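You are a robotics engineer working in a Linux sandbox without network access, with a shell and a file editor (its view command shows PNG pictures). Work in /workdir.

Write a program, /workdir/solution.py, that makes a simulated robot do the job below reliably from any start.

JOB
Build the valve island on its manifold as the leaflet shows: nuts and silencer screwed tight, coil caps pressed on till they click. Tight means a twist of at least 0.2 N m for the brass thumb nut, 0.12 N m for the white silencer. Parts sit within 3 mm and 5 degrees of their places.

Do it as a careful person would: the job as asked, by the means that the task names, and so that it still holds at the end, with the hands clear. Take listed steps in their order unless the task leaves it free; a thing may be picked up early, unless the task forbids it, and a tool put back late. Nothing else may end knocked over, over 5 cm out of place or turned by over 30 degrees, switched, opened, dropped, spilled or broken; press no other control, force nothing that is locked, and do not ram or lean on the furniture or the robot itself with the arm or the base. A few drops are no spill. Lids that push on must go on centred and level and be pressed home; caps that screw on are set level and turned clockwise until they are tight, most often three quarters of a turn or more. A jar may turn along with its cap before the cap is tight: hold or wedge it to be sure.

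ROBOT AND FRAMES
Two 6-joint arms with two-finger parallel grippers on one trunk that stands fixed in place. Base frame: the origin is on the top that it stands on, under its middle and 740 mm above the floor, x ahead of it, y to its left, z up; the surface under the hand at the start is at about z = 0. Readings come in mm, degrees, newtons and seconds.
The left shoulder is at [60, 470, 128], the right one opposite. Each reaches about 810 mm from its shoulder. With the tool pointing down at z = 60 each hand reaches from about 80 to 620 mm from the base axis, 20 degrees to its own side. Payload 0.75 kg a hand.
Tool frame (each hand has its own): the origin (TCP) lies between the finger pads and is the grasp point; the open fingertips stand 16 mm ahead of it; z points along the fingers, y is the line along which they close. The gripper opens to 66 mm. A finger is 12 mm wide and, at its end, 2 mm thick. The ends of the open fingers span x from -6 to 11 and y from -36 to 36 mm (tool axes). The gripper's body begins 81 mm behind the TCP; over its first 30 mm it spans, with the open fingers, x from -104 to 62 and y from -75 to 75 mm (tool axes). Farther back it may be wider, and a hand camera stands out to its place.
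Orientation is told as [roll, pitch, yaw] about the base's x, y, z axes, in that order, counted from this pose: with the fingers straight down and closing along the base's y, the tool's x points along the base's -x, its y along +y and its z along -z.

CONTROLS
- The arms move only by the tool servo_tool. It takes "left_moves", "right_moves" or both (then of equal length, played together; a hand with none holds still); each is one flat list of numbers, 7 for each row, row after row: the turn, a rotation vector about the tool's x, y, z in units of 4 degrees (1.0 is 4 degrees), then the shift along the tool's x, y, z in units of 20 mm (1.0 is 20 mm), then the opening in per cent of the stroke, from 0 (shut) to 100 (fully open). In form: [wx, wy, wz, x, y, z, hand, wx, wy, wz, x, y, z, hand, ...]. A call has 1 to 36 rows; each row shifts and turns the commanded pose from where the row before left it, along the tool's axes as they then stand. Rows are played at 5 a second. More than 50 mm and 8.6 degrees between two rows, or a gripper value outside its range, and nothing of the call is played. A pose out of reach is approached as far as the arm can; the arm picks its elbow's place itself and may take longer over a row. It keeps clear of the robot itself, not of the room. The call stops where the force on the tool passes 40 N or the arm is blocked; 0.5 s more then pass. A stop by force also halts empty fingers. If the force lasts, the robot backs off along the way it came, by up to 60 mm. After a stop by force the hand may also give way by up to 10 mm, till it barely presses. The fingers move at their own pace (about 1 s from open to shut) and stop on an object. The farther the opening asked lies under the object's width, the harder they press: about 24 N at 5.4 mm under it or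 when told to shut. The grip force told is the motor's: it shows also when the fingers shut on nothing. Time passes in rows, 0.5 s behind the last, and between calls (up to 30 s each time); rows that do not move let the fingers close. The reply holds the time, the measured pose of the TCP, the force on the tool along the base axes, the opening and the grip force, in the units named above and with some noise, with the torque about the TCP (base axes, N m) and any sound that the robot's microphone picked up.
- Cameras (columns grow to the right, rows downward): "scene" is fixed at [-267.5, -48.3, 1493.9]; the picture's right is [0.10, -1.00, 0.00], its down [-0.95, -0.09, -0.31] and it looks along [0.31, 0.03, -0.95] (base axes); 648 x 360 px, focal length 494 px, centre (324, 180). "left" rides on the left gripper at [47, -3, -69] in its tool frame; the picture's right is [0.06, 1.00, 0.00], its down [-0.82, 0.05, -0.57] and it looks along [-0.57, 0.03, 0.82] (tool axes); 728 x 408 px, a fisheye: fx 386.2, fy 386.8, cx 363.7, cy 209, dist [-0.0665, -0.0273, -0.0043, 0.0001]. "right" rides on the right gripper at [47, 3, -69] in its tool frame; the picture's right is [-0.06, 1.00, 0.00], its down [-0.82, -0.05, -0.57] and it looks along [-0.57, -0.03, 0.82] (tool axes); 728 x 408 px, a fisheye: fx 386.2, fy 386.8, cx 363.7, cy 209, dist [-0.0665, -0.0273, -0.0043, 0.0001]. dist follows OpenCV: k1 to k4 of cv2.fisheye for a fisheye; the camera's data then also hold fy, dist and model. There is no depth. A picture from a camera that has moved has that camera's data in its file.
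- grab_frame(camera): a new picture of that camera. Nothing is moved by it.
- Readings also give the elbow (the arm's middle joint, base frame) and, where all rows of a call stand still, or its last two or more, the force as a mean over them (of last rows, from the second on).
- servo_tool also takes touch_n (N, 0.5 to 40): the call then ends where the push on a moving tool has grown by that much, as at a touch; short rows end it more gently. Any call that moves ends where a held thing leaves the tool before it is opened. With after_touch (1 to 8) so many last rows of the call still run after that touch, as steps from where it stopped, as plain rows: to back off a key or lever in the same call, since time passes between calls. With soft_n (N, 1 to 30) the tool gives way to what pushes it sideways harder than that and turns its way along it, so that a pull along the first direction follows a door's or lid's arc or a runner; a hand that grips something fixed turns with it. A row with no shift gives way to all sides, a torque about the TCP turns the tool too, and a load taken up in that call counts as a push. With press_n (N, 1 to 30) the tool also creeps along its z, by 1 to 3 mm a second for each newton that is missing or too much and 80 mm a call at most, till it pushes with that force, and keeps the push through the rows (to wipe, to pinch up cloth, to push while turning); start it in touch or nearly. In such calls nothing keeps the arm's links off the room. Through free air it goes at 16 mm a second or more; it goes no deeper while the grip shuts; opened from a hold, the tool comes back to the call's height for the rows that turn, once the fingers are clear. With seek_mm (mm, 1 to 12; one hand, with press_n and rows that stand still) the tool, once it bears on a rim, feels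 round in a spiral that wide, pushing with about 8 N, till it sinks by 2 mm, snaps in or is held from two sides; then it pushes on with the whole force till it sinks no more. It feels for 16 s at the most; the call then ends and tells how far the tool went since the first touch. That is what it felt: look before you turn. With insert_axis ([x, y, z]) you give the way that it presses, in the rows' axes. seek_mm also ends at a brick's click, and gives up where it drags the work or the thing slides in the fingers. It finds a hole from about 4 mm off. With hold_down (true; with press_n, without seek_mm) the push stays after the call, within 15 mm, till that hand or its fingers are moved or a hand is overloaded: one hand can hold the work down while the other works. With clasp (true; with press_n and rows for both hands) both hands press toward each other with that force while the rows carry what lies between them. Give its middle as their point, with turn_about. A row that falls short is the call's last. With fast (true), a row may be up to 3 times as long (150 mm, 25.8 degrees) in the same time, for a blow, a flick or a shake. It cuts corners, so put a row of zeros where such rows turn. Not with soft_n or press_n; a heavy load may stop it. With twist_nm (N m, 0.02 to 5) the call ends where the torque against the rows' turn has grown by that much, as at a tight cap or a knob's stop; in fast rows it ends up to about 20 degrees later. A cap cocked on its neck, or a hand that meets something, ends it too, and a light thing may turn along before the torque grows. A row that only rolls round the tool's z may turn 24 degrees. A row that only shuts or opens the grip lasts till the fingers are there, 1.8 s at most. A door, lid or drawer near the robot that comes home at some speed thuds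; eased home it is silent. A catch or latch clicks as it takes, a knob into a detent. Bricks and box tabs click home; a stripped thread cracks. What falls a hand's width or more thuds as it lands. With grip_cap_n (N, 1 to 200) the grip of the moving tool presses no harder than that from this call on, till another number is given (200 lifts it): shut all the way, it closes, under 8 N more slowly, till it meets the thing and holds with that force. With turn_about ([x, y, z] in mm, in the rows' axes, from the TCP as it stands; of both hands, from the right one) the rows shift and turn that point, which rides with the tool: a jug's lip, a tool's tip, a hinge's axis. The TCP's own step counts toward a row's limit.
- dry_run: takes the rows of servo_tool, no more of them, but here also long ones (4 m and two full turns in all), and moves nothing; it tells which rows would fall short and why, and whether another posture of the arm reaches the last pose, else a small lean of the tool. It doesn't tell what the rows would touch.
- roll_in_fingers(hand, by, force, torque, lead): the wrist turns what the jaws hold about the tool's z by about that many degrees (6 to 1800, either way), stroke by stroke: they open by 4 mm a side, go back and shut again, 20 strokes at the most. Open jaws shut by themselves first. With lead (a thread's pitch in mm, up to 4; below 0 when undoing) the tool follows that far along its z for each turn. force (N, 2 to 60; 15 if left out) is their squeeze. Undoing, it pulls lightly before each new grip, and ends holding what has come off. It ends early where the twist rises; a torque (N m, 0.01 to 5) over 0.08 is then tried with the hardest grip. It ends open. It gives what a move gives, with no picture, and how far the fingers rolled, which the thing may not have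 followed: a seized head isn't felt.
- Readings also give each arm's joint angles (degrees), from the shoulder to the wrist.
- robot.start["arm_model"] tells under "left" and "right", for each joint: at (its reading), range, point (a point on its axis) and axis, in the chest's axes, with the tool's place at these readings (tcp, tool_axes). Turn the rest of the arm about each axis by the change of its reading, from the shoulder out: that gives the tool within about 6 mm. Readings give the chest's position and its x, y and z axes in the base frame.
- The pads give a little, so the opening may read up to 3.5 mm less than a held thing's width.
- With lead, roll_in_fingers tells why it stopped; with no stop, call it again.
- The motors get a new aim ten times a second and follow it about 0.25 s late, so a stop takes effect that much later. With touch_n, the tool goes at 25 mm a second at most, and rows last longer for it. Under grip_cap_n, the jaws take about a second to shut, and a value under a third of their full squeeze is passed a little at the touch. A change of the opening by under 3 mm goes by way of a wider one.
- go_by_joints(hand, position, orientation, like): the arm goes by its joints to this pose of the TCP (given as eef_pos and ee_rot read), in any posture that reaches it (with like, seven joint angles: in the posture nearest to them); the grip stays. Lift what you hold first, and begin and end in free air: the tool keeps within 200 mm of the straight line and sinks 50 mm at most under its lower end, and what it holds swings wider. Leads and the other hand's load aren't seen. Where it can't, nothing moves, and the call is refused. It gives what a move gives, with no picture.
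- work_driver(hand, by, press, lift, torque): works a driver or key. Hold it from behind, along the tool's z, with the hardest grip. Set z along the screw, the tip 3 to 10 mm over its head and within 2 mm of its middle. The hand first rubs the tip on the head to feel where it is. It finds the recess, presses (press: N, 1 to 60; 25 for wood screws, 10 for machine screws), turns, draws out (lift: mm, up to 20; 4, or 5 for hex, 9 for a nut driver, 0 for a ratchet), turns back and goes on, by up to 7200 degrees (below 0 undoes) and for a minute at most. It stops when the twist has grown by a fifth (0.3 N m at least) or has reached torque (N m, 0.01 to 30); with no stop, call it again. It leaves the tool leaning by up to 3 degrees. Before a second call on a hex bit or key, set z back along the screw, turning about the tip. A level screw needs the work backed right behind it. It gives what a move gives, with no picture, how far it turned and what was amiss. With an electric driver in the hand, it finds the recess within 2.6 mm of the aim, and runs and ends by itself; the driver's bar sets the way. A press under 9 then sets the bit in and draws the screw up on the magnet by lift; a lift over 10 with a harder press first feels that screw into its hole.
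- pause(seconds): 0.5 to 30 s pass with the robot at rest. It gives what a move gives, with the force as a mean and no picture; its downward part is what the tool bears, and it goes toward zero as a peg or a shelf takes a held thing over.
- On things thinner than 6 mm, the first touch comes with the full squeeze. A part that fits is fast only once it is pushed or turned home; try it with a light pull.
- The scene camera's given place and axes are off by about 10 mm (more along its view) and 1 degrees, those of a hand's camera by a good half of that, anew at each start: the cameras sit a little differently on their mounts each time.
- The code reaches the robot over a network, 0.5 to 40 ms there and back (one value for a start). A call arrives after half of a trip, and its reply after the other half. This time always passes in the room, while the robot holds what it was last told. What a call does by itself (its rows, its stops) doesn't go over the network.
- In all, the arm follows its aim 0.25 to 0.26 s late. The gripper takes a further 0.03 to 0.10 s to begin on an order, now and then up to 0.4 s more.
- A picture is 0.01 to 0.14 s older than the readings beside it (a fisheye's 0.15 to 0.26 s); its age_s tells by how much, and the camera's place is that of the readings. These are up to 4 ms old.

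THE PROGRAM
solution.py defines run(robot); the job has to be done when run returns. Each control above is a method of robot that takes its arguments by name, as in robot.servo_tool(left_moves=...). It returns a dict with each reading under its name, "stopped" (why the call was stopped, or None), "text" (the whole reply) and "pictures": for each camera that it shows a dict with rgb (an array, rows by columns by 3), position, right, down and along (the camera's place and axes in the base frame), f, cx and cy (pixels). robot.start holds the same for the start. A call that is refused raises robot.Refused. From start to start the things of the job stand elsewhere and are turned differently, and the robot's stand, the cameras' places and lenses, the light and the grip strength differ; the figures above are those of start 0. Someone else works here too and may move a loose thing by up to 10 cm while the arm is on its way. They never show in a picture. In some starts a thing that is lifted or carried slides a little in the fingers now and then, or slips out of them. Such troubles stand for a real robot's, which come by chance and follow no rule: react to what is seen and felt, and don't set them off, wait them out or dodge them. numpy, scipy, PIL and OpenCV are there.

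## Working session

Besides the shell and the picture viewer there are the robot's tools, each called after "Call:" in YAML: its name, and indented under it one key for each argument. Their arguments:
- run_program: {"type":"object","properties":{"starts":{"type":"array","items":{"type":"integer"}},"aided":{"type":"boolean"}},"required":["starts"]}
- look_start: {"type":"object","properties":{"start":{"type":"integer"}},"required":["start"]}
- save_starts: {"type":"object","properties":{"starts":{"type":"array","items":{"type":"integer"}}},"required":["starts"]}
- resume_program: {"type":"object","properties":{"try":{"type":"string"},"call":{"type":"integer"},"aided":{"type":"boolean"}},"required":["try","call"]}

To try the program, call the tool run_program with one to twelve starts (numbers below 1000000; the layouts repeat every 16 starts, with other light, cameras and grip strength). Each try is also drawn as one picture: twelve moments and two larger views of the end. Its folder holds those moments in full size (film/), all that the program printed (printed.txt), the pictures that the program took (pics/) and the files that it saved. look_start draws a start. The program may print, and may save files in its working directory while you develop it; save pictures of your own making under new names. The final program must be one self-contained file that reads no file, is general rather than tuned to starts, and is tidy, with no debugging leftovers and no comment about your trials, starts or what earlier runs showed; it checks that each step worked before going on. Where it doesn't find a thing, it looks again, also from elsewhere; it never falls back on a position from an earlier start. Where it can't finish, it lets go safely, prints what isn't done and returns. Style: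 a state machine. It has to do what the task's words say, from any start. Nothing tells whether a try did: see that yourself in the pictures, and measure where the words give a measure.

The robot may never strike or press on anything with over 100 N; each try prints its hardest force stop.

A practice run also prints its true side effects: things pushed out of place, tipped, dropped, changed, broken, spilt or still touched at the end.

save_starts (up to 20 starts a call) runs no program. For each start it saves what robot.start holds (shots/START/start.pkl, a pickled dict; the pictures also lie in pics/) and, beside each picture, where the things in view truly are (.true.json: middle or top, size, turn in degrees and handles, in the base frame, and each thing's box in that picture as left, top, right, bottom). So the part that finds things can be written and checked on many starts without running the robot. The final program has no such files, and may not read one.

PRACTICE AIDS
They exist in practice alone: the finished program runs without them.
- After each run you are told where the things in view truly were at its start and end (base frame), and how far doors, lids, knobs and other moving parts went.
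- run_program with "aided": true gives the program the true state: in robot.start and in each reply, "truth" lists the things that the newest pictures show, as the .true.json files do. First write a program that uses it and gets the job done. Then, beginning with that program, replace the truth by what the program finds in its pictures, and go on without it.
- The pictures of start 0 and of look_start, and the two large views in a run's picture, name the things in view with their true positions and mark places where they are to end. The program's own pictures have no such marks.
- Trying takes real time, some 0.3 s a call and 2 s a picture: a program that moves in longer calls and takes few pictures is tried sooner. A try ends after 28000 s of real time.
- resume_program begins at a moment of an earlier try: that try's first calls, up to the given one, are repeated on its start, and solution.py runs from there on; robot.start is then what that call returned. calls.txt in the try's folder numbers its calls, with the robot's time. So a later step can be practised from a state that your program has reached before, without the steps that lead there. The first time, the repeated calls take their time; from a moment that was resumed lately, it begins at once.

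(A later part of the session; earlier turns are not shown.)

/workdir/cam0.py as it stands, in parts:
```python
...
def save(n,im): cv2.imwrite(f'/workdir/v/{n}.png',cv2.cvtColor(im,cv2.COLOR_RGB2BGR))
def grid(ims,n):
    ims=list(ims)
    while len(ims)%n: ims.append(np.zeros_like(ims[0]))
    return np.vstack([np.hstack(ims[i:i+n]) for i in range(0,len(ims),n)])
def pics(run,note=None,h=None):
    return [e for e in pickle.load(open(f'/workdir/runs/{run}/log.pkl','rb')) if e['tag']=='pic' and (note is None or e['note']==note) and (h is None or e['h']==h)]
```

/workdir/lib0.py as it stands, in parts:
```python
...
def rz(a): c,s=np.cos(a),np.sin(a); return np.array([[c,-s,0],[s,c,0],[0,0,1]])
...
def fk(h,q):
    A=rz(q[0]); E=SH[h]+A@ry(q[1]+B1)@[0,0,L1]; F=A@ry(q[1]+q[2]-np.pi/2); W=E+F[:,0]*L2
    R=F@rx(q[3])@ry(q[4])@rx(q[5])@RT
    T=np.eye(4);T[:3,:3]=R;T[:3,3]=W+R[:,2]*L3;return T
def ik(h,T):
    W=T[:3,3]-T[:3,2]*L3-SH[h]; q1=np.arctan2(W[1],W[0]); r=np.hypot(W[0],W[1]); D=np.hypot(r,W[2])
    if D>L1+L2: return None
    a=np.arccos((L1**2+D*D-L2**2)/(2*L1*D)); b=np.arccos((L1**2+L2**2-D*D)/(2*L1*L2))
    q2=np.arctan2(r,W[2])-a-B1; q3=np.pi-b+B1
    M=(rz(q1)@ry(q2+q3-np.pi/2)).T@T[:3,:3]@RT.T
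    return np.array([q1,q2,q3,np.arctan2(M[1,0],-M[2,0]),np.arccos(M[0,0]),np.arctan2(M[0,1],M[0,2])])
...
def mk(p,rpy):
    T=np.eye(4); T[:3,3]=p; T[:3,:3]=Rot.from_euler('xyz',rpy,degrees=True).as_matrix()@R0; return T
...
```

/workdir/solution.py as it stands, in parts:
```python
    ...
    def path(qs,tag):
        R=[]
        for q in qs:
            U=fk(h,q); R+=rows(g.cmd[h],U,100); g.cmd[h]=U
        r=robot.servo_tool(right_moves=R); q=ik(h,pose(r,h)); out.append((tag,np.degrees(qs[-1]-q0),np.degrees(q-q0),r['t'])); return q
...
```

```bash
cd /workdir; cat > t1.py <<'E'
from cam0 import *
import itertools
h='right'; q0=ik(h,mk([280,-60,150],[0,0,0])); A=rz(q0[0])
def err(e):
    a,b=fk(h,q0+np.radians(e[1])),fk(h,q0+np.radians(e[2])); return np.r_[A.T@(b[:3,3]-a[:3,3]),A.T@np.degrees(Rot.from_matrix(b[:3,:3]@a[:3,:3].T).as_rotvec())]
for s in (0,1):
    o=pickle.load(open(f'runs/007_start{s}/out.pkl','rb'))
    for tag,G in itertools.groupby(o,lambda e:e[0]):
        G=list(G); E=np.array([err(e) for e in G])
        if tag[0] in 'AB': print(s,tag,'mean',E.mean(0),'rep',E[:3].std(0),'sd',E.std(0))
        if tag=='A1.0_4' and s==0: print(E)
    if s==1:
        for e in o:
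            if e[0] in('C','Cb'): print(e[0],e[1][0].round(2),err(e))
E
python3 t1.py; python3 -c "
import pickle;r=pickle.load(open('/workdir/shots/0/start.pkl','rb'));print(r['right_eef_pos'],r['right_ee_rot'],r['right_joint angles'],{k:v for k,v in r['pictures']['right'].items() if k!='rgb'})"
```

```text
0 A1.0_1 mean [ 0.27 -1.18 -2.15 -0.28  0.31  0.11] rep [0.32 0.56 0.83 0.07 0.07 0.05] sd [0.72 0.63 0.83 0.09 0.1  0.12]
0 A1.0_4 mean [-0.18 -1.13 -2.94 -0.19  0.4   0.13] rep [0.18 0.56 0.25 0.11 0.06 0.  ] sd [0.44 0.55 0.69 0.1  0.16 0.12]
[[ 0.06 -2.25 -3.08 -0.15  0.3   0.24]
 [ 0.47 -0.9  -3.28 -0.06  0.35  0.24]
 [ 0.39 -1.39 -2.68 -0.32  0.2   0.24]
 [-0.34 -1.15 -1.75 -0.35  0.12  0.32]
 [-0.42 -0.7  -3.31 -0.11  0.51 -0.01]
 [ 0.   -1.75 -2.72 -0.15  0.43  0.02]
 [-0.27 -0.75 -3.72 -0.22  0.65  0.11]
 [-0.49 -0.9  -2.   -0.11  0.41 -0.02]
 [-1.01 -0.36 -3.91 -0.24  0.59  0.07]]
0 A0.5_1 mean [-0.69 -0.97 -2.03 -0.19  0.45  0.07] rep [0.39 0.11 0.52 0.12 0.13 0.05] sd [0.4  0.43 0.74 0.11 0.13 0.09]
0 A0.5_3 mean [-0.56 -1.26 -2.17 -0.19  0.52 -0.04] rep [0.12 0.27 0.82 0.1  0.11 0.1 ] sd [0.39 0.24 0.83 0.11 0.12 0.07]
0 B6 mean [-1.29  0.48 -9.94 -0.23  1.5  -0.09] rep [1.   0.05 0.59 0.05 0.16 0.05] sd [0.71 0.38 0.82 0.06 0.17 0.06]
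0 B12 mean [ -0.66   0.94 -10.26  -0.19   1.51  -0.18] rep [0.51 0.17 0.65 0.08 0.15 0.04] sd [0.74 0.45 0.61 0.09 0.2  0.08]
0 B2 mean [  0.56  -0.18 -10.03  -0.26   1.57  -0.07] rep [0.35 0.64 0.95 0.02 0.15 0.  ] sd [0.65 0.9  1.15 0.07 0.15 0.1 ]
1 A1.0_1 mean [-1.2  -1.57 -2.5  -0.2   0.45  0.11] rep [0.17 0.18 0.33 0.09 0.09 0.08] sd [0.43 0.78 0.68 0.07 0.09 0.09]
1 A1.0_4 mean [-0.64 -1.4  -3.35 -0.23  0.49 -0.03] rep [0.59 0.07 0.36 0.09 0.08 0.09] sd [0.53 0.4  0.66 0.1  0.11 0.08]
1 A0.5_1 mean [-1.38 -0.43 -2.99 -0.2   0.63  0.05] rep [0.21 0.11 0.37 0.04 0.06 0.  ] sd [0.72 0.59 0.42 0.12 0.07 0.1 ]
1 A0.5_3 mean [-0.93 -1.25 -2.71 -0.28  0.59  0.02] rep [0.23 0.31 0.65 0.08 0.06 0.05] sd [0.42 0.35 0.71 0.13 0.15 0.09]
1 B6 mean [ -0.9    0.08 -10.11  -0.18   1.53   0.01] rep [0.66 0.66 0.42 0.04 0.02 0.14] sd [0.65 0.44 1.1  0.07 0.15 0.09]
1 B12 mean [ -0.81   1.54 -10.1   -0.18   1.57   0.02] rep [0.91 0.73 2.61 0.08 0.31 0.05] sd [0.76 0.6  1.87 0.06 0.23 0.11]
1 B2 mean [ 0.28  0.44 -9.23 -0.26  1.54  0.04] rep [0.39 0.37 0.65 0.02 0.06 0.12] sd [1.11 0.57 0.77 0.1  0.12 0.12]
C -1.92 [  1.52   1.5  -18.22   0.12   2.78  -0.29]
C -1.84 [  1.38   0.67 -15.94   0.04   2.48  -0.28]
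C -1.76 [  1.53  -0.25 -14.77  -0.13   2.36  -0.28]
C -1.68 [  2.14  -0.13 -13.79  -0.21   2.06  -0.17]
C -1.6 [  1.62   0.63 -15.22  -0.34   2.08  -0.17]
C -1.52 [  0.98   0.76 -14.04  -0.03   2.1   -0.16]
C -1.44 [  1.01  -0.12 -12.77  -0.11   2.03  -0.15]
C -1.36 [  1.55  -0.27 -11.59  -0.19   1.73  -0.14]
C -1.28 [  1.67  -1.1  -10.82  -0.27   1.65  -0.14]
C -1.2 [ 1.62 -2.03 -9.84 -0.36  1.57 -0.13]
C -1.12 [ 1.08 -1.18 -8.57 -0.35  1.55 -0.22]
C -1.04 [ 1.15 -1.25 -7.6  -0.48  1.56 -0.22]
C -0.96 [ 1.2  -2.13 -6.53 -0.52  1.39 -0.21]
C -0.88 [ 1.6  -1.12 -7.06 -0.19  1.19 -0.3 ]
C -0.8 [ 1.06 -1.08 -7.28 -0.27  1.11 -0.19]
C -0.72 [ 1.37 -1.15 -6.91 -0.36  1.04 -0.18]
C -0.64 [ 0.88 -1.42 -5.84 -0.26  1.05 -0.27]
C -0.56 [ 0.94 -1.85 -4.77 -0.34  0.98 -0.17]
C -0.48 [ 1.34 -1.42 -4.   -0.38  0.81 -0.16]
C -0.4 [ 1.67 -1.49 -3.34 -0.55  0.68 -0.15]
C -0.32 [ 1.48 -0.59 -3.37 -0.27  0.79 -0.24]
C -0.24 [ 1.25 -1.3  -3.   -0.27  0.76 -0.23]
C -0.16 [ 1.27 -1.2  -2.93 -0.39  0.77 -0.12]
C -0.08 [ 1.61 -1.04 -2.77 -0.47  0.69 -0.11]
C 0.0 [ 1.35 -1.66 -2.8  -0.55  0.61 -0.1 ]
C 0.08 [ 1.23 -0.85 -4.43 -0.29  0.94 -0.19]
C 0.16 [ 1.29 -1.64 -3.47 -0.28  0.91 -0.18]
C 0.24 [ 1.43 -1.71 -2.71 -0.36  0.83 -0.07]
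C 0.32 [ 0.74 -1.09 -4.24 -0.26  0.84 -0.05]
C 0.4 [ 0.6  -1.89 -3.68 -0.34  0.76 -0.04]
C 0.48 [ 0.72 -1.07 -3.22 -0.19  0.69 -0.03]
C 0.56 [ 1.15 -1.22 -2.95 -0.31  0.47 -0.02]
C 0.64 [ 0.25 -0.38 -5.19 -0.18  0.84 -0.1 ]
C 0.72 [ 0.16 -0.82 -4.63 -0.12  0.94 -0.08]
C 0.8 [ 0.24 -1.16 -3.67 -0.2   0.86  0.03]
C 0.88 [ 0.7  -1.76 -3.21 -0.28  0.78 -0.06]
C 0.96 [ 0.97 -2.01 -2.85 -0.39  0.56 -0.05]
C 1.04 [ 0.91 -1.64 -2.89 -0.16  0.53 -0.03]
C 1.12 [ 0.82 -1.41 -2.43 -0.19  0.58 -0.02]
C 1.2 [ 0.25 -1.54 -2.88 -0.27  0.72  0.  ]
C 1.28 [ 0.44 -1.61 -2.72 -0.39  0.5   0.02]
C 1.36 [ 0.41 -1.46 -4.56 -0.07  0.74  0.04]
C 1.44 [ 0.62 -1.76 -5.41 -0.15  0.88  0.06]
C 1.52 [ 0.82 -1.82 -4.55 -0.23  0.8   0.08]
Cb 1.4 [ 0.67 -0.22 -6.24 -0.11  0.93  0.05]
Cb 1.28 [ 0.18  1.2  -7.92 -0.05  1.14  0.03]
Cb 1.16 [-0.8   1.44 -9.21 -0.21  1.57  0.12]
Cb 1.04 [-0.99  2.33 -9.39 -0.1   1.7  -0.  ]
Cb 0.92 [ -0.63   1.58 -10.68   0.02   1.82  -0.02]
Cb 0.8 [ -0.97   2.16 -11.97   0.13   1.94  -0.04]
Cb 0.68 [ -1.02   2.43 -13.26   0.02   2.06  -0.06]
Cb 0.56 [ -0.12   2.41 -14.05   0.14   1.96  -0.09]
Cb 0.44 [ -0.25   2.86 -14.45   0.21   2.17  -0.11]
Cb 0.32 [ -0.01   3.27 -15.54   0.1    2.28  -0.03]
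Cb 0.2 [ -0.76   2.58 -16.34   0.04   2.53  -0.04]
Cb 0.08 [ -0.84   2.36 -17.13  -0.07   2.65   0.04]
Cb -0.04 [ -0.76   3.35 -18.53   0.05   2.77   0.02]
Cb -0.16 [ -0.79   3.49 -19.83   0.13   2.75   0.  ]
Cb -0.28 [ -0.64   3.94 -20.23  -0.02   2.95  -0.02]
Cb -0.4 [ -0.47   2.7  -20.04   0.1    3.07  -0.03]
Cb -0.52 [  0.49   2.33 -18.04  -0.26   2.6    0.04]
Cb -0.64 [  0.63   1.17 -19.14  -0.04   2.54   0.03]
Cb -0.76 [  0.09   1.92 -20.35   0.07   2.88   0.02]
Cb -0.88 [  0.44   1.89 -19.56  -0.07   2.85   0.1 ]
Cb -1.0 [  0.26   2.24 -20.46   0.01   3.06  -0.01]
Cb -1.12 [  0.89   2.35 -17.17   0.11   2.37  -0.02]
Cb -1.24 [  1.07   2.9  -18.18   0.15   2.43  -0.03]
Cb -1.36 [ -0.23   2.41 -19.29   0.22   2.86  -0.04]
[258.8, -128.3, 293.7] [-0.8, 0.4, 0.2] [59.8, 9.7, 0.0, 64.8, 0.0, 106.3, 59.5] {'position': array([ 212.5, -124.9,  361.2]), 'right': array([ 0.0557,  0.9984, -0.0145]), 'down': array([ 0.8208, -0.0375,  0.57  ]), 'along': array([ 0.5684, -0.0436, -0.8216]), 'f': 386.2, 'cx': 363.7, 'cy': 209.0, 'fy': 386.8, 'dist': array([-0.0665, -0.0273, -0.0043,  0.0001]), 'model': 'fisheye', 'age_s': 0.244}
```

```bash
mkdir -p /workdir/src /workdir/old; cd /workdir; mv an*.py old/; head -c 1500 runs/007_start0/calls.txt; ls runs/006_start1 runs/006_start1/pics | head -20; cat runs/006_start1/pics/$(ls runs/006_start1/pics | grep json | sed -n 5p)
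cat > src/a_geometry.py <<'E'
"""Builds the valve island of the leaflet with two arms and their hand cameras.

Lengths are in mm, angles in radians unless a name says degrees, poses are 4 x 4 matrices. The joint
readings are some degrees off, so each arm is first calibrated on the manifold; "world" poses are poses in
the frame that both arms then share. A state machine fetches, fits, fastens and checks one part after another.
"""
import itertools
from dataclasses import dataclass, field

import cv2
import numpy as np
from scipy.optimize import least_squares
from scipy.spatial.transform import Rotation

cv2.setNumThreads(1)
DEG = np.pi / 180


# ------------------------------------------------------------------------------------------------ geometry

def shift(x=0.0, y=0.0, z=0.0):
    pose = np.eye(4)
    pose[:3, 3] = x, y, z
    return pose


def turn(axis, angle):
    """The turn about the x (0), y (1) or z (2) axis."""
    pose, i, j = np.eye(4), (axis + 1) % 3, (axis + 2) % 3
    pose[i, i] = pose[j, j] = np.cos(angle)
    pose[j, i], pose[i, j] = np.sin(angle), -np.sin(angle)
    return pose


def from_vector(vector):
    """The pose with this rotation vector (first three numbers) and position (last three)."""
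    pose = shift(*vector[3:])
    pose[:3, :3] = cv2.Rodrigues(np.array(vector[:3], float))[0]
    return pose


def to_vector(pose):
    return np.r_[Rotation.from_matrix(pose[:3, :3]).as_rotvec(), pose[:3, 3]]


def inverse(pose):
    back = np.eye(4)
    back[:3, :3] = pose[:3, :3].T
    back[:3, 3] = -back[:3, :3] @ pose[:3, 3]
    return back


def apply(pose, points):
    return np.asarray(points, float) @ pose[:3, :3].T + pose[:3, 3]


def heading(pose):
    return np.arctan2(pose[1, 0], pose[0, 0])


def tilt(pose):
    return np.arccos(np.clip(pose[2, 2], -1, 1))


def apart(a, b):
    """The level distance between two poses."""
    return np.hypot(*(a[:2, 3] - b[:2, 3]))


def between(a, b, share):
    """The pose that share of the straight way from a to b."""
    return a @ from_vector(share * to_vector(inverse(a) @ b))


def spread(turns_deg, shifts):
    """Six standard deviations for a pose, from one or three for its turns and for its shifts."""
    return np.r_[np.broadcast_to(turns_deg, 3) * DEG, np.broadcast_to(shifts, 3)]


DOWN = turn(1, np.pi)


def tool_pose(position, yaw=0.0, pitch=0.0):
    """Fingers down; the camera looks along yaw, and a pitch leans the fingertips toward its side."""
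    return shift(*position) @ turn(2, yaw) @ turn(1, pitch) @ DOWN


# ---------------------------------------------------------------------------------------------- kinematics

SHOULDERS = {"left": np.array([60.0, 470.0, 128.0]), "right": np.array([60.0, -470.0, 128.0])}
UPPER_ARM, ELBOW_BEND, FOREARM, HAND = 305.86, 11.227 * DEG, 300.0, 199.7
JOINT_RANGE = np.array([[-170, -95, 24, -100, 10, -168], [170, 66, 172, 100, 122, 168]]) * DEG


def forward(side, q):
    """The tool's pose at these joint angles."""
    elbow = shift(*SHOULDERS[side]) @ turn(2, q[0]) @ turn(1, q[1] + ELBOW_BEND) @ shift(z=UPPER_ARM)
    wrist = elbow @ turn(1, q[2] - ELBOW_BEND - np.pi / 2) @ shift(x=FOREARM)
    return wrist @ turn(0, q[3]) @ turn(1, q[4]) @ turn(0, q[5]) @ turn(1, np.pi / 2) @ shift(z=HAND)


def joints_for(side, tool):
    """The joint angles for this pose of the tool; the arm is stretched where the pose is too far."""
    wrist = tool[:3, 3] - HAND * tool[:3, 2] - SHOULDERS[side]
    reach = min(np.linalg.norm(wrist), UPPER_ARM + FOREARM - 1e-6)
    at_shoulder = np.arccos((UPPER_ARM ** 2 + reach ** 2 - FOREARM ** 2) / (2 * UPPER_ARM * reach))
    at_elbow = np.arccos((UPPER_ARM ** 2 + FOREARM ** 2 - reach ** 2) / (2 * UPPER_ARM * FOREARM))
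    waist = np.arctan2(wrist[1], wrist[0])
    shoulder = np.arctan2(np.hypot(*wrist[:2]), wrist[2]) - at_shoulder - ELBOW_BEND
    elbow = np.pi - at_elbow + ELBOW_BEND
    rest = turn(1, np.pi / 2 - shoulder - elbow) @ turn(2, -waist) @ tool @ turn(1, -np.pi / 2)
    return np.array([waist, shoulder, elbow, np.arctan2(rest[1, 0], -rest[2, 0]),
                     np.arccos(np.clip(rest[0, 0], -1, 1)), np.arctan2(rest[0, 1], rest[0, 2])])


def tool_reading(reply, side):
    pose = shift(*reply[side + "_eef_pos"])
    pose[:3, :3] = Rotation.from_euler("xyz", reply[side + "_ee_rot"], degrees=True).as_matrix()
    return pose @ DOWN


def camera_reading(data):
    pose = shift(*data["position"])
    pose[:3, :3] = Rotation.from_matrix(np.c_[data["right"], data["down"], data["along"]]).as_matrix()
    return pose
E
cat > t1.py <<'E'
from cam0 import *
E=pics('006_start0')
for n in ['plate','silencer','nut','coil','blue']:
    print(n,len([e for e in E if e['note']==n]))
E=pics('005_start0','manifold','right')
d=[np.linalg.norm(e['pic']['position']-np.array([270,-55,31])) for e in E]; print(np.round(d))
k=np.argsort(d)[:2]
save('a',grid([cv2.resize(E[i]['pic']['rgb'],None,fx=2,fy=2,interpolation=cv2.INTER_CUBIC) for i in k],1))
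E
python3 t1.py
```

```text
1 1.4 s go_by_joints
2 2.6 s go_by_joints
3 4.0 s servo_tool
4 5.4 s servo_tool
5 6.7 s servo_tool
6 8.1 s servo_tool
7 9.4 s servo_tool
8 10.7 s servo_tool
9 12.1 s servo_tool
10 13.5 s servo_tool
11 14.8 s servo_tool
12 16.7 s servo_tool
13 18.7 s servo_tool
14 20.6 s servo_tool
15 22.5 s servo_tool
16 24.5 s servo_tool
17 26.4 s servo_tool
18 28.3 s servo_tool
19 30.3 s servo_tool
20 32.3 s servo_tool
21 33.7 s servo_tool
22 35.1 s servo_tool
23 36.4 s servo_tool
24 37.7 s servo_tool
25 39.0 s servo_tool
26 40.4 s servo_tool
27 41.7 s servo_tool
28 43.0 s servo_tool
29 44.4 s servo_tool
30 46.1 s servo_tool
31 47.8 s servo_tool
32 49.6 s servo_tool
33 51.3 s servo_tool
34 53.0 s servo_tool
35 54.8 s servo_tool
36 56.5 s servo_tool
37 58.2 s servo_tool
38 60.0 s servo_tool
39 62.5 s servo_tool
40 65.0 s servo_tool
41 67.5 s servo_tool
42 70.1 s servo_tool
43 72.6 s servo_tool
44 75.2 s servo_tool
45 77.7 s servo_tool
46 80.2 s servo_tool
47 82.8 s servo_tool
48 87.2 s servo_tool
49 91.5 s servo_tool
50 95.9 s servo_tool
51 100.2 s servo_tool
52 104.6 s servo_tool
53 109.0 s servo_tool
54 113.3 s servo_tool
55 117.6 s servo_tool
56 122.0 s servo_tool
57 125.3 s servo_tool
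58 128.6 s servo_tool
59 132.2 s servo_tool
60 135.5 s servo_tool
61 138.8 s servo_tool
62 142.2 s servo_tool
63 145.5 s servo_tool
64 148.8 s servo_tool
65 152.2 s servo_tool
66 153.1 s servo_tool
67 153.8 s servo_tool
68 154.6 s servo_tool
69 155.3 s servo_tool
70 156.0 s servo_tool
71 156.8 s servo_tool
runs/006_start1:
calls.txt
film
film.png
log.pkl
pics
printed.txt
solution.py

runs/006_start1/pics:
000_left.json
000_left.png
000_right.json
000_right.png
000_scene.json
000_scene.png
005_left.json
005_left.png
007_left.json
007_left.png
{"position": [284.3, 321.6, 374.8], "right": [0.8384, 0.545, 0.0122], "down": [0.5108, -0.7932, 0.3316], "along": [0.1904, -0.2718, -0.9434], "f": 386.2, "cx": 363.7, "cy": 209.0, "fy": 386.8, "dist": [-0.0665, -0.0273, -0.0043, 0.0001], "model": "fisheye", "age_s": 0.176}plate 7
silencer 10
nut 5
coil 10
blue 7
[193. 190. 187. 165. 283. 201. 239. 257. 212. 208. 244. 200. 178. 257. 182. 185. 218. 203. 230. 173. 252. 257. 242. 185. 244. 272.]
```

View /workdir/v/a.png

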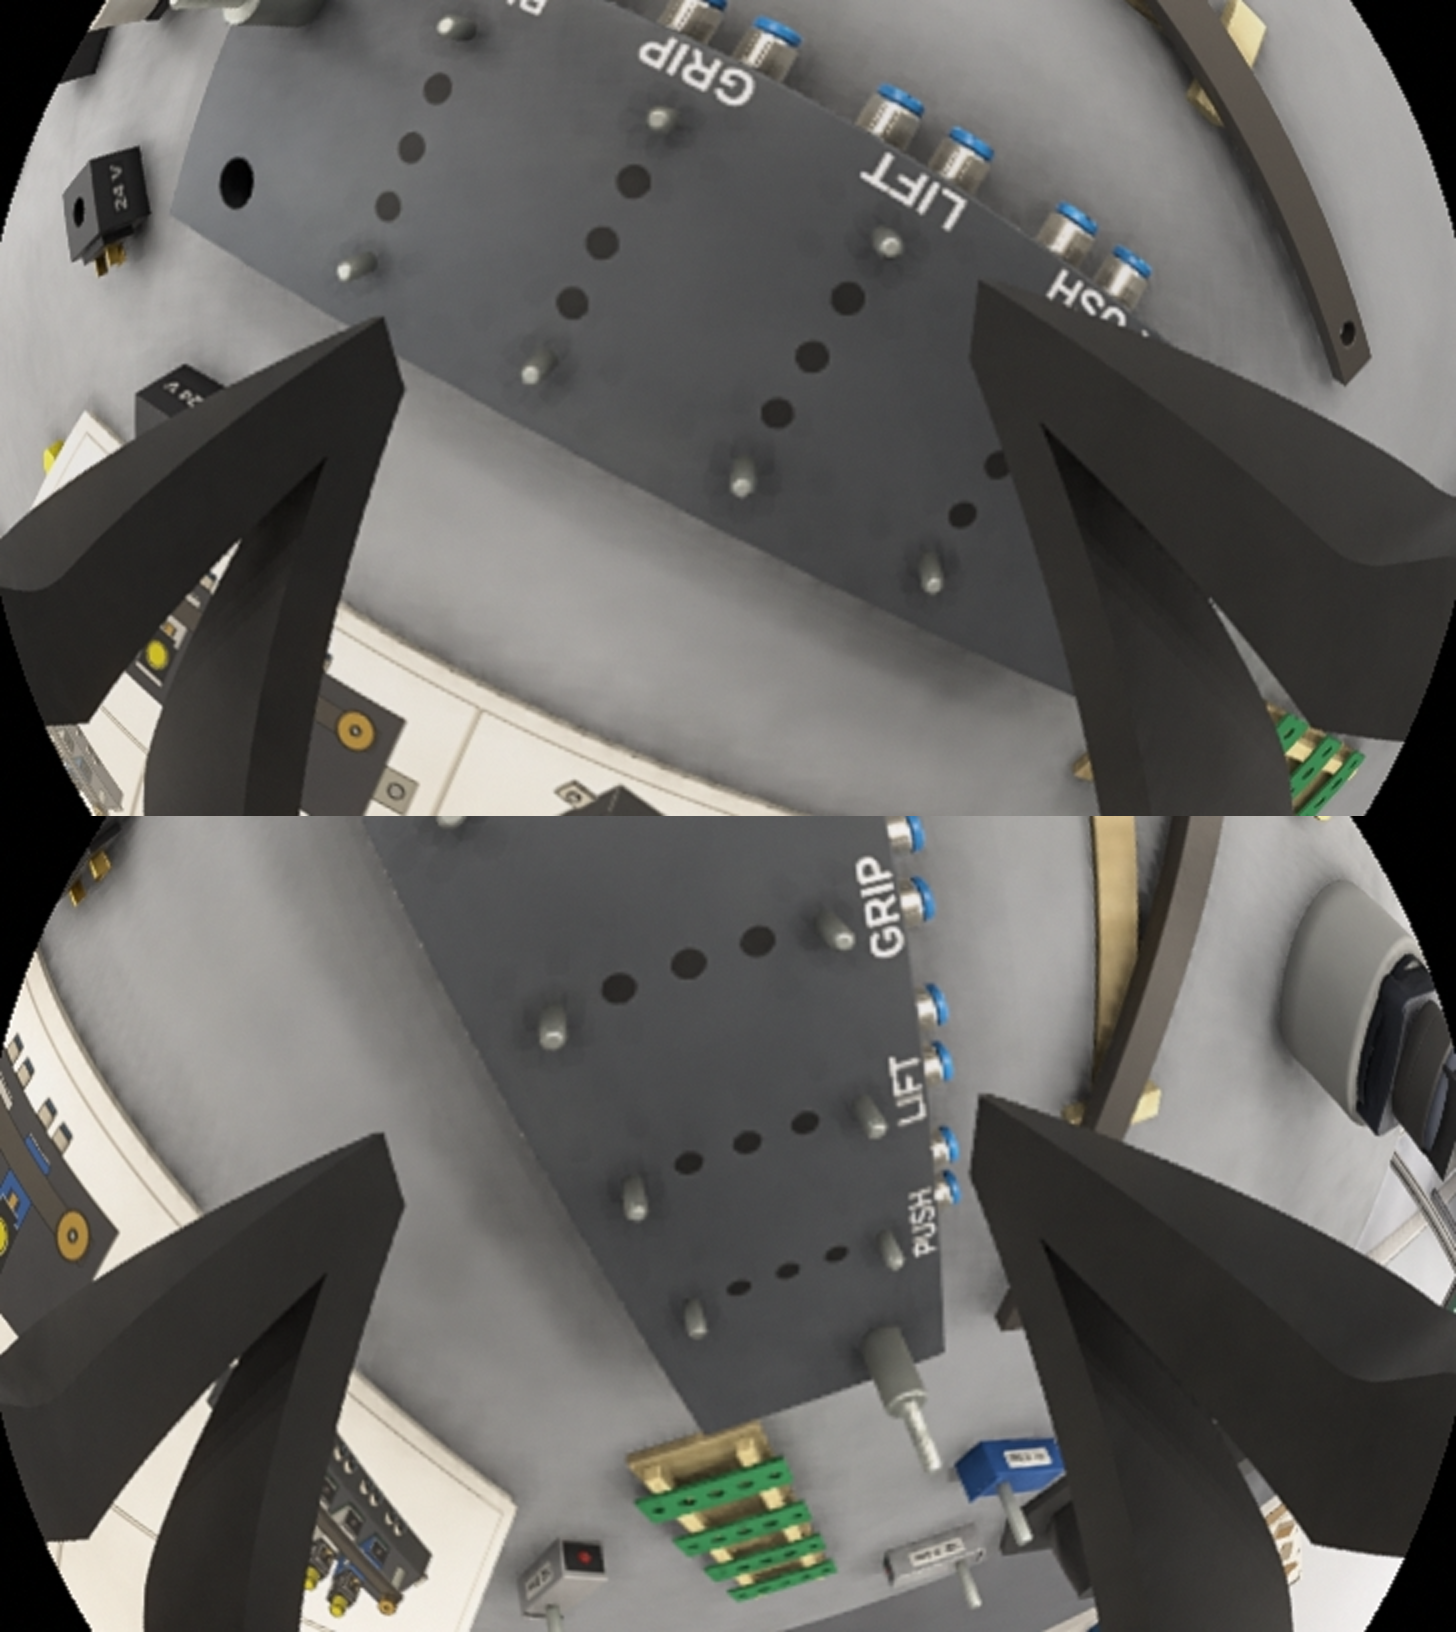

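```bash
cd /workdir; cat > src/b_shapes.py <<'E'
from a_geometry import *


# -------------------------------------------------------------------------------------------------- shapes

# How the colour changes from inside a thing to outside it.
TONES = {"any": (0, 0, 0), "dark": (0.58, 0.58, 0.58), "light": (-0.58, -0.58, -0.58), "green": (1, -1, 0),
         "yellow": (-0.5, -0.5, 1), "blue": (1, 0, -1), "brass": (-1, 0, 1)}
UP = np.array([0.0, 0.0, 1.0])


class Shape:
    """Boxes and upright posts, with points along the edges that a camera may see of them.

    Each edge point has six vectors: its place, the edge's direction, the normals of the two faces that meet
    there, the way out of the thing and the tone.
    """

    def __init__(self, step=1.0):
        self.step, self.boxes, self.posts, self.edges = step, [], [], np.zeros((0, 6, 3))

    def line(self, start, end, face, other, out, tone):
        start, end = np.array(start, float), np.array(end, float)
        count = max(2, round(np.linalg.norm(end - start) / self.step))
        places = start + np.outer((np.arange(count) + 0.5) / count, end - start)
        rows = np.broadcast_arrays(places, (end - start) / np.linalg.norm(end - start), face, other, out, TONES[tone])
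        self.edges = np.r_[self.edges, np.stack(rows, 1)]
        return self

    def rim(self, x, y, z, radius, tone, facing=1, wall=0):
        """A level circle; without a wall it is the mouth of a hole."""
        count = max(12, round(2 * np.pi * radius / self.step))
        angles = np.arange(count) * 2 * np.pi / count
        out = np.c_[np.cos(angles), np.sin(angles), 0 * angles]
        rows = np.broadcast_arrays(out * radius + (x, y, z), np.cross(UP, out), facing * UP, wall * out,
                                   out + wall * facing * UP, TONES[tone])
        self.edges = np.r_[self.edges, np.stack(rows, 1)]
        return self

    def box(self, xs, ys, zs, tone=None):
        ends, axes = np.array([xs, ys, zs], float).T, np.eye(3)
        self.boxes.append(ends)
        for a, i, j in itertools.product(range(3), (0, 1), (0, 1)) if tone else ():
            b, c = (a + 1) % 3, (a + 2) % 3
            corners = ends.copy()
            corners[:, b], corners[:, c] = ends[i, b], ends[j, c]
            face, other = (2 * i - 1) * axes[b], (2 * j - 1) * axes[c]
            self.line(*corners, face, other, face + other, tone)
        return self

    def post(self, x, y, zs, radius, tone=None, rims=(True, True)):
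        self.posts.append((np.array([x, y], float), zs, radius, tone))
        for z, facing, wanted in zip(zs, (-1, 1), rims):
            if tone and wanted:
                self.rim(x, y, z, radius, tone, facing, wall=1)
        return self

    def edges_from(self, eye):
        """Place, direction, way out and tone of the edge points that face this eye."""
        place, along, face, other, out, tone = self.edges.transpose(1, 0, 2)
        first, second = ((eye - place) * face).sum(1) > 0, ((eye - place) * other).sum(1) > 0
        rows = [np.stack([place, along, out, tone * (first != second)[:, None]], 1)[first | second]]
        for centre, zs, radius, tone in self.posts:
            way = eye[:2] - centre
            if tone and np.hypot(*way) > 1.3 * radius:
                heights = np.arange(zs[0] + self.step / 2, zs[1], self.step)
                for sign in (-1, 1):
                    angle = np.arctan2(way[1], way[0]) + sign * np.arccos(radius / np.hypot(*way))
                    out = np.array([np.cos(angle), np.sin(angle), 0])
                    places = np.r_[centre, 0] + radius * out + np.outer(heights, UP)
                    rows.append(np.stack(np.broadcast_arrays(places, UP, out, TONES[tone]), 1))
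        return np.concatenate(rows)

    def hides(self, eye, points, grow=-0.25):
        """Which points lie behind or inside the solids, seen from the eye."""
        rays = points - eye
        rays[np.abs(rays) < 1e-9] = 1e-9
        spans = []
        for low, high in self.boxes:
            a, b = (low - grow - eye) / rays, (high + grow - eye) / rays
            spans.append((np.minimum(a, b).max(1), np.maximum(a, b).min(1)))
        for centre, zs, radius, _ in self.posts:
            start, square = eye[:2] - centre, (rays[:, :2] ** 2).sum(1)
            middle = -rays[:, :2] @ start / square
            half = np.sqrt(np.maximum(middle ** 2 - (start @ start - (radius + grow) ** 2) / square, 0))
            a, b = (zs[0] - grow - eye[2]) / rays[:, 2], (zs[1] + grow - eye[2]) / rays[:, 2]
            spans.append((np.maximum(middle - half, np.minimum(a, b)), np.minimum(middle + half, np.maximum(a, b))))
        return np.any([(leave > enter) & (enter < 1) & (leave > 0) for enter, leave in spans] or [False], 0)

    def distance(self, points):
        """How far each point is from the solids; below zero inside them."""
        beyond = [np.maximum(low - points, points - high) for low, high in self.boxes]
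        beyond += [np.c_[np.linalg.norm(points[:, :2] - centre, axis=1) - radius,
                         np.maximum(zs[0] - points[:, 2], points[:, 2] - zs[1])] for centre, zs, radius, _ in self.posts]
        return np.min([np.linalg.norm(np.maximum(b, 0), axis=1) + np.minimum(b.max(1), 0) for b in beyond], 0)


# The world's origin is on the table under the manifold's middle, with x toward its back and y to the left.
DECK = 32.0
STATIONS = (72.0, 24.0, -24.0, -72.0)
STUD_X, STUD_Y, STUD_SHOULDER, STUD_TOP = -22.0, 120.0, DECK + 26.0, DECK + 49.5
EXHAUST = (26.7, -120.0)
DOWEL_TOP = DECK + 10.0
PLATE_HEIGHT, VALVE_HEIGHT, TUBE_X, TUBE_TOP, COIL_HEIGHT, BAR_HEIGHT = 3.0, 23.0, 17.0, 63.0, 30.0, 8.0


def manifold_shape():
    shape = Shape(1.5).box((-45, 45), (-144, 144), (0, DECK), "dark").rim(*EXHAUST, DECK, 6.5, "dark")
    shape.box((-60, -45), (-90, 90), (8, 24)).box((-15, 15), (-170, 170), (0, 7))
    for y in STATIONS:
        for x in (-14, 0, 14):
            shape.rim(x, y, DECK, 3.25, "dark")
        for x in (-28, 28):
            shape.post(x, y, (DECK, DOWEL_TOP), 2.5)
    for y in (-STUD_Y, STUD_Y):
        shape.post(STUD_X, y, (DECK, STUD_SHOULDER), 6.9, "any")
        shape.post(STUD_X, y, (STUD_SHOULDER, STUD_TOP), 2.8, "any", rims=(False, False))
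    return shape


def plate_shape():
    shape = Shape().box((-35, 35), (-13, 13), (0, PLATE_HEIGHT), "green")
    for x, radius in ((-28, 3.15), (-14, 4.1), (0, 4.1), (14, 4.1), (28, 3.15)):
        shape.rim(x, 0, PLATE_HEIGHT, radius, "any")
    return shape


def valve_shape(tone):
    shape = Shape().box((-35, 35), (-13, 13), (0, VALVE_HEIGHT), tone).box((32, 35), (-13, 13), (VALVE_HEIGHT, 26), tone)
    return shape.post(TUBE_X, 0, (VALVE_HEIGHT, TUBE_TOP), 4.4, "any", rims=(True, False))


def coil_shape():
    shape = Shape().box((-14, 14), (-13, 13), (0, COIL_HEIGHT), "dark").rim(0, 0, COIL_HEIGHT, 5.2, "dark")
    shape.box((-18, -14), (-8.8, 8.8), (8, 28), "dark")
    for y in (-5, 5):
        shape.box((-25, -18), (y - 0.4, y + 0.4), (16, 22), "brass")
    return shape


def finger_shape(width):
    """Three sharp edges of each finger, in the tool's frame."""
    shape = Shape()
    for sign in (-1, 1):
        y = sign * width / 2
        for start, end, out in (((9, y, 16), (-1, y, 16), UP),
                                ((-1.8, y + sign * 0.15, 14), (-15.6, y + sign * 4, -23.5), (-1, 0, 0)),
                                ((9.2, y + sign * 2.7, 14), (14, y + sign * 13.5, -10.5), (1, sign, 0))):
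            shape.line(start, end, -UP, 0, out, "dark")
    return shape


def finger_corners(width, sign, z):
    """The corners of a cut through one finger, in the tool's frame."""
    back = 16 - z
    return [(x, sign * (width / 2 + y), z) for x in (-1.2 - 0.37 * back, 9 + 0.2 * back)
            for y in (0.1 * back, 2 + 0.44 * back)]


MANIFOLD = manifold_shape()
E
cat > src/c_vision.py <<'E'
from b_shapes import *


# -------------------------------------------------------------------------------------------------- vision

class Picture:
    """A picture of a hand's fisheye camera, with the camera's pose and the pixels that show no finger."""

    def __init__(self, data, pose, mount, width):
        self.rgb, self.pose = data["rgb"], pose
        self.focal, self.centre, self.bend = np.array([data["f"], data["fy"]]), (data["cx"], data["cy"]), data["dist"]
        self.smooth = cv2.GaussianBlur(self.rgb.astype(np.float32), (0, 0), 0.8)
        self.clear = np.zeros(self.rgb.shape[:2], np.uint8)
        cv2.circle(self.clear, tuple(map(int, self.centre)), 352, 1, -1)
        self.clear[:3], self.clear[-3:] = 0, 0
        for sign, z in itertools.product((-1, 1), np.arange(16, -56, -8)) if mount is not None else ():
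            corners = finger_corners(width, sign, z) + finger_corners(width, sign, z - 8)
            outline = cv2.convexHull(self.project(apply(pose @ inverse(mount), corners)).astype(np.int32))
            cv2.fillConvexPoly(self.clear, outline, 0)
            cv2.polylines(self.clear, [outline], True, 0, 7)

    @property
    def eye(self):
        return self.pose[:3, 3]

    def project(self, points):
        local = (points - self.eye) @ self.pose[:3, :3]
        radius = np.hypot(local[..., 0], local[..., 1]) + 1e-9
        angle = np.minimum(np.arctan2(radius, local[..., 2]), 1.3)
        scale = angle * np.polyval([*self.bend[::-1], 1], angle ** 2) / radius
        return local[..., :2] * scale[..., None] * self.focal + self.centre

    def shows(self, pixels):
        return read_at(self.clear, pixels, cv2.INTER_NEAREST) > 0

    def hidden(self, points, things, grow=-0.25):
        """Which points lie behind any of these (shape, pose) pairs."""
        behind = np.zeros(len(points), bool)
        for shape, pose in things:
            back = inverse(pose)
            behind |= shape.hides(apply(back, self.eye), apply(back, points), grow)
        return behind

    def edges(self, shape, pose, others=(), every=1):
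        """The shape's edge points in view: their places, pixels, outward normals in the picture and tones."""
        rows = shape.edges_from(apply(inverse(pose), self.eye))[::every]
        rows = rows[self.shows(self.project(apply(pose, rows[:, 0])))]
        places = apply(pose, rows[:, 0])
        rows = rows[~(self.hidden(places, [(shape, pose)]) | self.hidden(places, others, grow=0.3))]
        pixels, along, out = (self.project(apply(pose, rows[:, 0] + 0.1 * step)) for step in (0, rows[:, 1], rows[:, 2]))
        normals = (along - pixels)[:, ::-1] * (1, -1)
        normals /= np.linalg.norm(normals, axis=1, keepdims=True) + 1e-12
        normals[(normals * (out - pixels)).sum(1) < 0] *= -1
        return apply(pose, rows[:, 0]), pixels, normals, rows[:, 3]

    def nearest_edges(self, pixels, normals, tones, reach):
        """How far along each normal the likeliest edge of that tone lies, and how sharp it is (0 to 1)."""
        steps = np.arange(-reach - 1.5, reach + 1.6, 0.5)
        colours = read_at(self.smooth, pixels[:, None] + normals[:, None] * steps[:, None], cv2.INTER_CUBIC)
        rise = toned(colours[:, 2:] - colours[:, :-2], tones[:, None])
        before, at, after, steps = rise[:, :-2], rise[:, 1:-1], rise[:, 2:], steps[2:-2]
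        sharp = np.where((at > before) & (at >= after) & (at > 1.5), at / (np.abs(at) + 8), 0)
        best = np.arange(len(at)), (sharp * np.exp(-(steps / reach) ** 2)).argmax(1)
        bend = np.minimum(before[best] - 2 * at[best] + after[best], -1e-6)
        return np.where(sharp[best] > 0, steps[best[1]] + 0.25 * (before - after)[best] / bend, 0), sharp[best]


def read_at(image, pixels, mode=cv2.INTER_LINEAR):
    if pixels.size == 0:
        return np.zeros(pixels.shape[:-1] + image.shape[2:], image.dtype)
    grid = pixels.astype(np.float32).reshape(-1, pixels.shape[-2], 2)
    return cv2.remap(image, grid, None, mode).reshape(pixels.shape[:-1] + image.shape[2:])


def toned(change, tones, plain=1.0):
    """A colour change measured along the tone, or its size where there is no tone."""
    return np.where(tones.any(-1), (change * tones).sum(-1), plain * np.linalg.norm(change, axis=-1))


@dataclass
class Fit:
    """A pose, what the edges say of it (an information matrix in its own axes) and the share of them found."""
    pose: np.ndarray
    information: np.ndarray
    support: float
    points: int


def fit(views, pose, doubt, others=(), reaches=(6, 4, 3, 2, 2), about=None):
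    """Moves the pose till the shapes' edges lie on those of the pictures; views are (picture, shape) pairs.

    doubt holds the standard deviations of the pose's departure from about (by default, where it starts).
    """
    about, prior = pose if about is None else about, np.diag(1 / doubt ** 2)
    for reach in reaches:
        rows = []
        for picture, shape in views:
            places, pixels, normals, tones = picture.edges(shape, pose, others)
            pulls = np.stack([((picture.project(places + 0.01 * axis) - pixels) * normals).sum(1) / 0.01
                              for axis in pose[:3, :3].T], 1)
            if len(places):
                rows.append(np.c_[np.cross(apply(inverse(pose), places), pulls), pulls,
                                  np.stack(picture.nearest_edges(pixels, normals, tones, reach), 1)])
        if not rows:
            return Fit(pose, np.zeros((6, 6)), 0.0, 0)
        rows = np.concatenate(rows)
        slopes, gaps, sharp = rows[:, :6], rows[:, 6], rows[:, 7]
        departure, step = to_vector(inverse(about) @ pose), np.zeros(6)
        for scale in np.maximum(reach / np.arange(2, 6), 0.5):
            weights = sharp / (1 + ((gaps - slopes @ step) / scale) ** 2) ** 2 / (2 * scale) ** 2
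            information = slopes.T @ (slopes * weights[:, None])
            step = np.linalg.solve(information + prior, slopes.T @ (weights * gaps) - prior @ departure)
        pose = pose @ from_vector(step)
    found = (np.abs(gaps - slopes @ step) < 1) * np.minimum(2 * sharp, 1)
    return Fit(pose, information, found.mean(), len(found))


def grid(*axes):
    """All triples from three lists of numbers."""
    return np.stack(np.meshgrid(*axes, indexing="ij"), -1).reshape(-1, 3)


def steps(limit, step):
    return np.arange(-(limit // step), limit // step + 1) * step


def scan(views, poses, offsets, blur, others=(), every=2):
    """For each pose, the offset that lays the shapes best on the pictures' edges: (score, pose), best first."""
    slopes = []
    for picture, _ in views:
        soft = cv2.GaussianBlur(picture.smooth, (0, 0), blur)
        slopes.append([cv2.Sobel(soft, -1, *axis) / 8 * picture.clear[..., None] for axis in ((1, 0), (0, 1))])
    results = []
    for pose in poses:
        total, count = np.zeros(len(offsets)), 1
        for (picture, shape), (across, down) in zip(views, slopes):
            places, _, normals, tones = picture.edges(shape, pose, others, every)
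            pixels = picture.project(places + offsets[:, None])
            rise = toned(read_at(across, pixels) * normals[:, :1] + read_at(down, pixels) * normals[:, 1:], tones, 0.5)
            total, count = total + (rise / (np.abs(rise) + 2)).sum(1), count + len(places)
        results.append((total.max() / count, shift(*offsets[total.argmax()]) @ pose))
    return sorted(results, key=lambda result: -result[0])


def find_mount(shots, mount):
    """The camera's true pose on the tool, from (picture data, opening) pairs that show the fingers."""
    views = [(Picture(data, mount, None, width), finger_shape(width)) for data, width in shots]
    start = scan(views, [np.eye(4)], grid(steps(12, 1), steps(12, 1), steps(24, 2)), 2.5, every=4)[0][1]
    tool = fit(views, start @ mount @ inverse(mount), spread(0.6, 8), reaches=(10, 8, 6, 4, 3, 2, 2))
    return tool
E
cat > dev.py <<'E'
import sys; sys.path.insert(0,'/workdir/src')
import pickle, time, numpy as np, cv2
np.set_printoptions(precision=2,suppress=True,linewidth=200)
def save(n,im): cv2.imwrite(f'/workdir/v/{n}.png',cv2.cvtColor(im,cv2.COLOR_RGB2BGR))
def tile(ims,n):
    ims=list(ims)
    while len(ims)%n: ims.append(np.zeros_like(ims[0]))
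    return np.vstack([np.hstack(ims[i:i+n]) for i in range(0,len(ims),n)])
def pics(run,note=None,h=None):
    return [e for e in pickle.load(open(f'/workdir/runs/{run}/log.pkl','rb')) if e['tag']=='pic' and (note is None or e['note']==note) and (h is None or e['h']==h)]
def draw(p,things=(),s=1,others=(),mask=False,gamma=.75,text=None):
    im=(255*(p.rgb/255.)**gamma).astype(np.uint8)
    if mask: im[p.clear==0]=im[p.clear==0]*.6+np.array([90,0,90])
    im=cv2.resize(im,None,fx=s,fy=s,interpolation=cv2.INTER_CUBIC)
    for sh,T in things:
        _,uv,n,t=p.edges(sh,T,others)
        if not len(uv): continue
        d,w=p.nearest_edges(uv,n,t,2)
        for u,g in zip(uv,(abs(d)<1)&(w>0)): cv2.circle(im,tuple(np.round(((u+.5)*s-.5)*16).astype(int).tolist()),10,(0,255,0) if g else (255,0,0),-1,cv2.LINE_AA,4)
    if text: cv2.putText(im,text,(5,18),0,.55,(255,255,0),1,cv2.LINE_AA)
    return im
def dv(T):
    from a_geometry import to_vector
    v=to_vector(T); v[:3]*=180/np.pi; return v
E
cat > t1.py <<'E'
from dev import *
from c_vision import *
ims=[]
for s in range(12):
    for h in SHOULDERS:
        E=pics(f'006_start{s}',None,h); F=[e for e in E if e['note']=='fingers']; X0=inverse(tool_reading(F[0]['r'],h))@camera_reading(F[0]['pic'])
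        t=time.time(); f=find_mount([(e['pic'],e['r'][h+'_width']) for e in F],X0); X=inverse(f.pose)@X0
        C=np.linalg.inv(f.information+np.diag(1/spread(.6,8)**2))
        t1=time.time()
        e=E[5]; p=Picture(e['pic'],camera_reading(e['pic'])@inverse(X0)@X,X,66); v=[(p,MANIFOLD)]
        c=scan(v,[shift(320,0,0)@turn(2,a*DEG) for a in steps(24,3)],grid(steps(140,6),steps(140,6),[0]),3,every=6)[:3]
        m=max((fit(v,T,spread(5,30),reaches=(14,12,10,8,6,4,3,2,2)) for _,T in c),key=lambda f:f.support)
        print(s,h,dv(inverse(X0)@X),round(f.support,2),'|',round(c[0][0],2),round(m.support,2),m.points,dv(m.pose),round(t1-t,1),round(time.time()-t1,1))
        if s in(0,3,5): ims.append(draw(p,[(MANIFOLD,m.pose)],mask=True))
print(np.sqrt(np.diag(C))*[57,57,57,1,1,1])
save('a',tile(ims,2))
E
python3 t1.py
```

```text
0 left [ 0.09  0.56  0.4   0.87 -0.1   1.62] 0.96 | 0.48 0.49 1057 [  -0.17    4.97    3.59  461.9  -113.01   -5.93] 0.8 2.6
0 right [ 0.21  0.35 -0.04  5.13 -3.83 11.62] 0.92 | 0.59 0.82 778 [ -2.6   -3.25  -1.29 292.86 -69.23  -0.39] 0.7 2.4
1 left [-0.48  0.5   0.21  4.24  1.02  3.96] 0.96 | 0.46 0.78 942 [  1.4   -1.06  -1.5  373.94 -51.15  -0.88] 0.7 2.8
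1 right [-0.24 -0.86  0.02 -0.54  6.56 15.26] 0.86 | 0.5 0.82 1012 [  1.65  -0.06  -1.23 368.99 -47.24   4.71] 0.7 2.7
2 left [-0.25  0.97  0.32 -0.42  8.88  7.33] 0.95 | 0.53 0.85 789 [ -3.     1.23  -3.78 348.95 -29.9    5.2 ] 0.6 2.1
2 right [ 0.05 -0.   -0.15  0.38 -0.86  1.34] 0.97 | 0.68 0.88 940 [  1.55   0.8   -2.38 366.95  -0.19   4.  ] 0.6 2.0
3 left [ 0.11 -0.31 -0.14 -5.79 -3.84  0.5 ] 1.0 | 0.58 0.82 935 [  0.65  -1.06  -0.35 371.92  41.79   1.65] 0.5 1.9
3 right [-0.37 -0.23  0.61  3.79  5.15  3.66] 0.91 | 0.42 0.78 819 [  1.51  -0.45  -1.83 368.55  53.84   4.8 ] 0.6 1.6
4 left [ 0.17  0.15  0.3   1.14  3.48 11.38] 0.99 | 0.54 0.8 1006 [  0.04  -1.3    2.01 378.67  -1.16   2.1 ] 0.4 1.8
4 right [-0.16 -0.73  0.12 -7.3   0.88 -2.8 ] 0.99 | 0.58 0.85 996 [ -1.1    0.53   3.16 363.98  -8.8   -3.32] 0.4 1.9
5 left [ 0.26  0.14 -0.43 -3.72 -1.89 -4.26] 0.98 | 0.53 0.84 893 [ -0.71  -0.76  -2.23 368.75  31.86   2.9 ] 0.6 1.6
5 right [ 0.11  0.03  0.34 -1.79 -0.69  1.37] 0.94 | 0.52 0.8 926 [ -0.65  -1.65  -1.31 377.91  39.54   2.45] 0.4 1.8
6 left [ 0.18 -0.06 -0.81 -4.18 -0.5   0.25] 0.95 | 0.54 0.85 947 [  0.89  -2.18  -0.87 378.09  43.56   3.47] 0.5 1.6
6 right [-0.17 -0.6   0.21  3.21 -2.28  3.82] 0.99 | 0.54 0.76 903 [ -2.39  -3.08  -2.19 391.24  28.36  -0.76] 0.4 1.6
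7 left [ 0.12 -0.25 -0.24  0.39  0.33 -4.09] 0.99 | 0.49 0.83 842 [  2.09  -3.7    6.11 349.62   8.11  -1.78] 0.5 1.7
7 right [ 0.08 -0.43  0.08  2.31  1.55 -3.58] 0.95 | 0.62 0.89 683 [  0.21   2.53   1.92 301.48  -5.16   0.38] 0.5 1.7
8 left [ 0.34  0.37 -0.04 -1.4  -1.88 -4.06] 0.91 | 0.45 0.78 811 [  0.02  -3.56   1.03 385.2  -61.03   5.67] 0.6 2.3
8 right [ 0.02 -0.07  0.14  3.92 -1.53 -5.33] 0.94 | 0.42 0.78 836 [ -2.14  -1.39   1.28 377.49 -70.53   0.06] 0.7 2.0
9 left [-0.52  0.69  0.04  1.93 -0.88  3.38] 0.99 | 0.59 0.92 972 [ -0.08   0.13  -3.69 364.81  34.46  -0.81] 0.6 2.2
9 right [ 0.15 -0.    1.09 -4.09  3.36 -6.68] 1.0 | 0.62 0.81 873 [ -0.34   0.35   0.48 366.99  44.59   0.19] 0.5 2.0
10 left [-0.33  0.22  0.38 -5.56  2.77  7.08] 0.96 | 0.44 0.5 836 [  -0.78    4.09   -0.92  434.28 -127.03   -3.46] 0.7 2.3
10 right [ 0.21  0.26 -0.12 -0.54 -6.19  7.04] 0.92 | 0.42 0.56 746 [  0.99  -2.56   1.17 272.68 -41.32   1.33] 0.4 1.6
11 left [ -0.24   0.42  -0.53   2.17   2.71 -19.91] 0.99 | 0.44 0.71 817 [  1.03  -1.35  -0.73 372.97 -53.81   0.03] 0.4 1.6
11 right [-0.33 -0.19 -0.47 -5.85 -0.02  2.15] 0.97 | 0.43 0.86 799 [ -1.16  -1.22  -1.34 374.45 -66.9    1.  ] 0.4 2.0
[0.11 0.18 0.08 0.04 0.03 0.11]
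```

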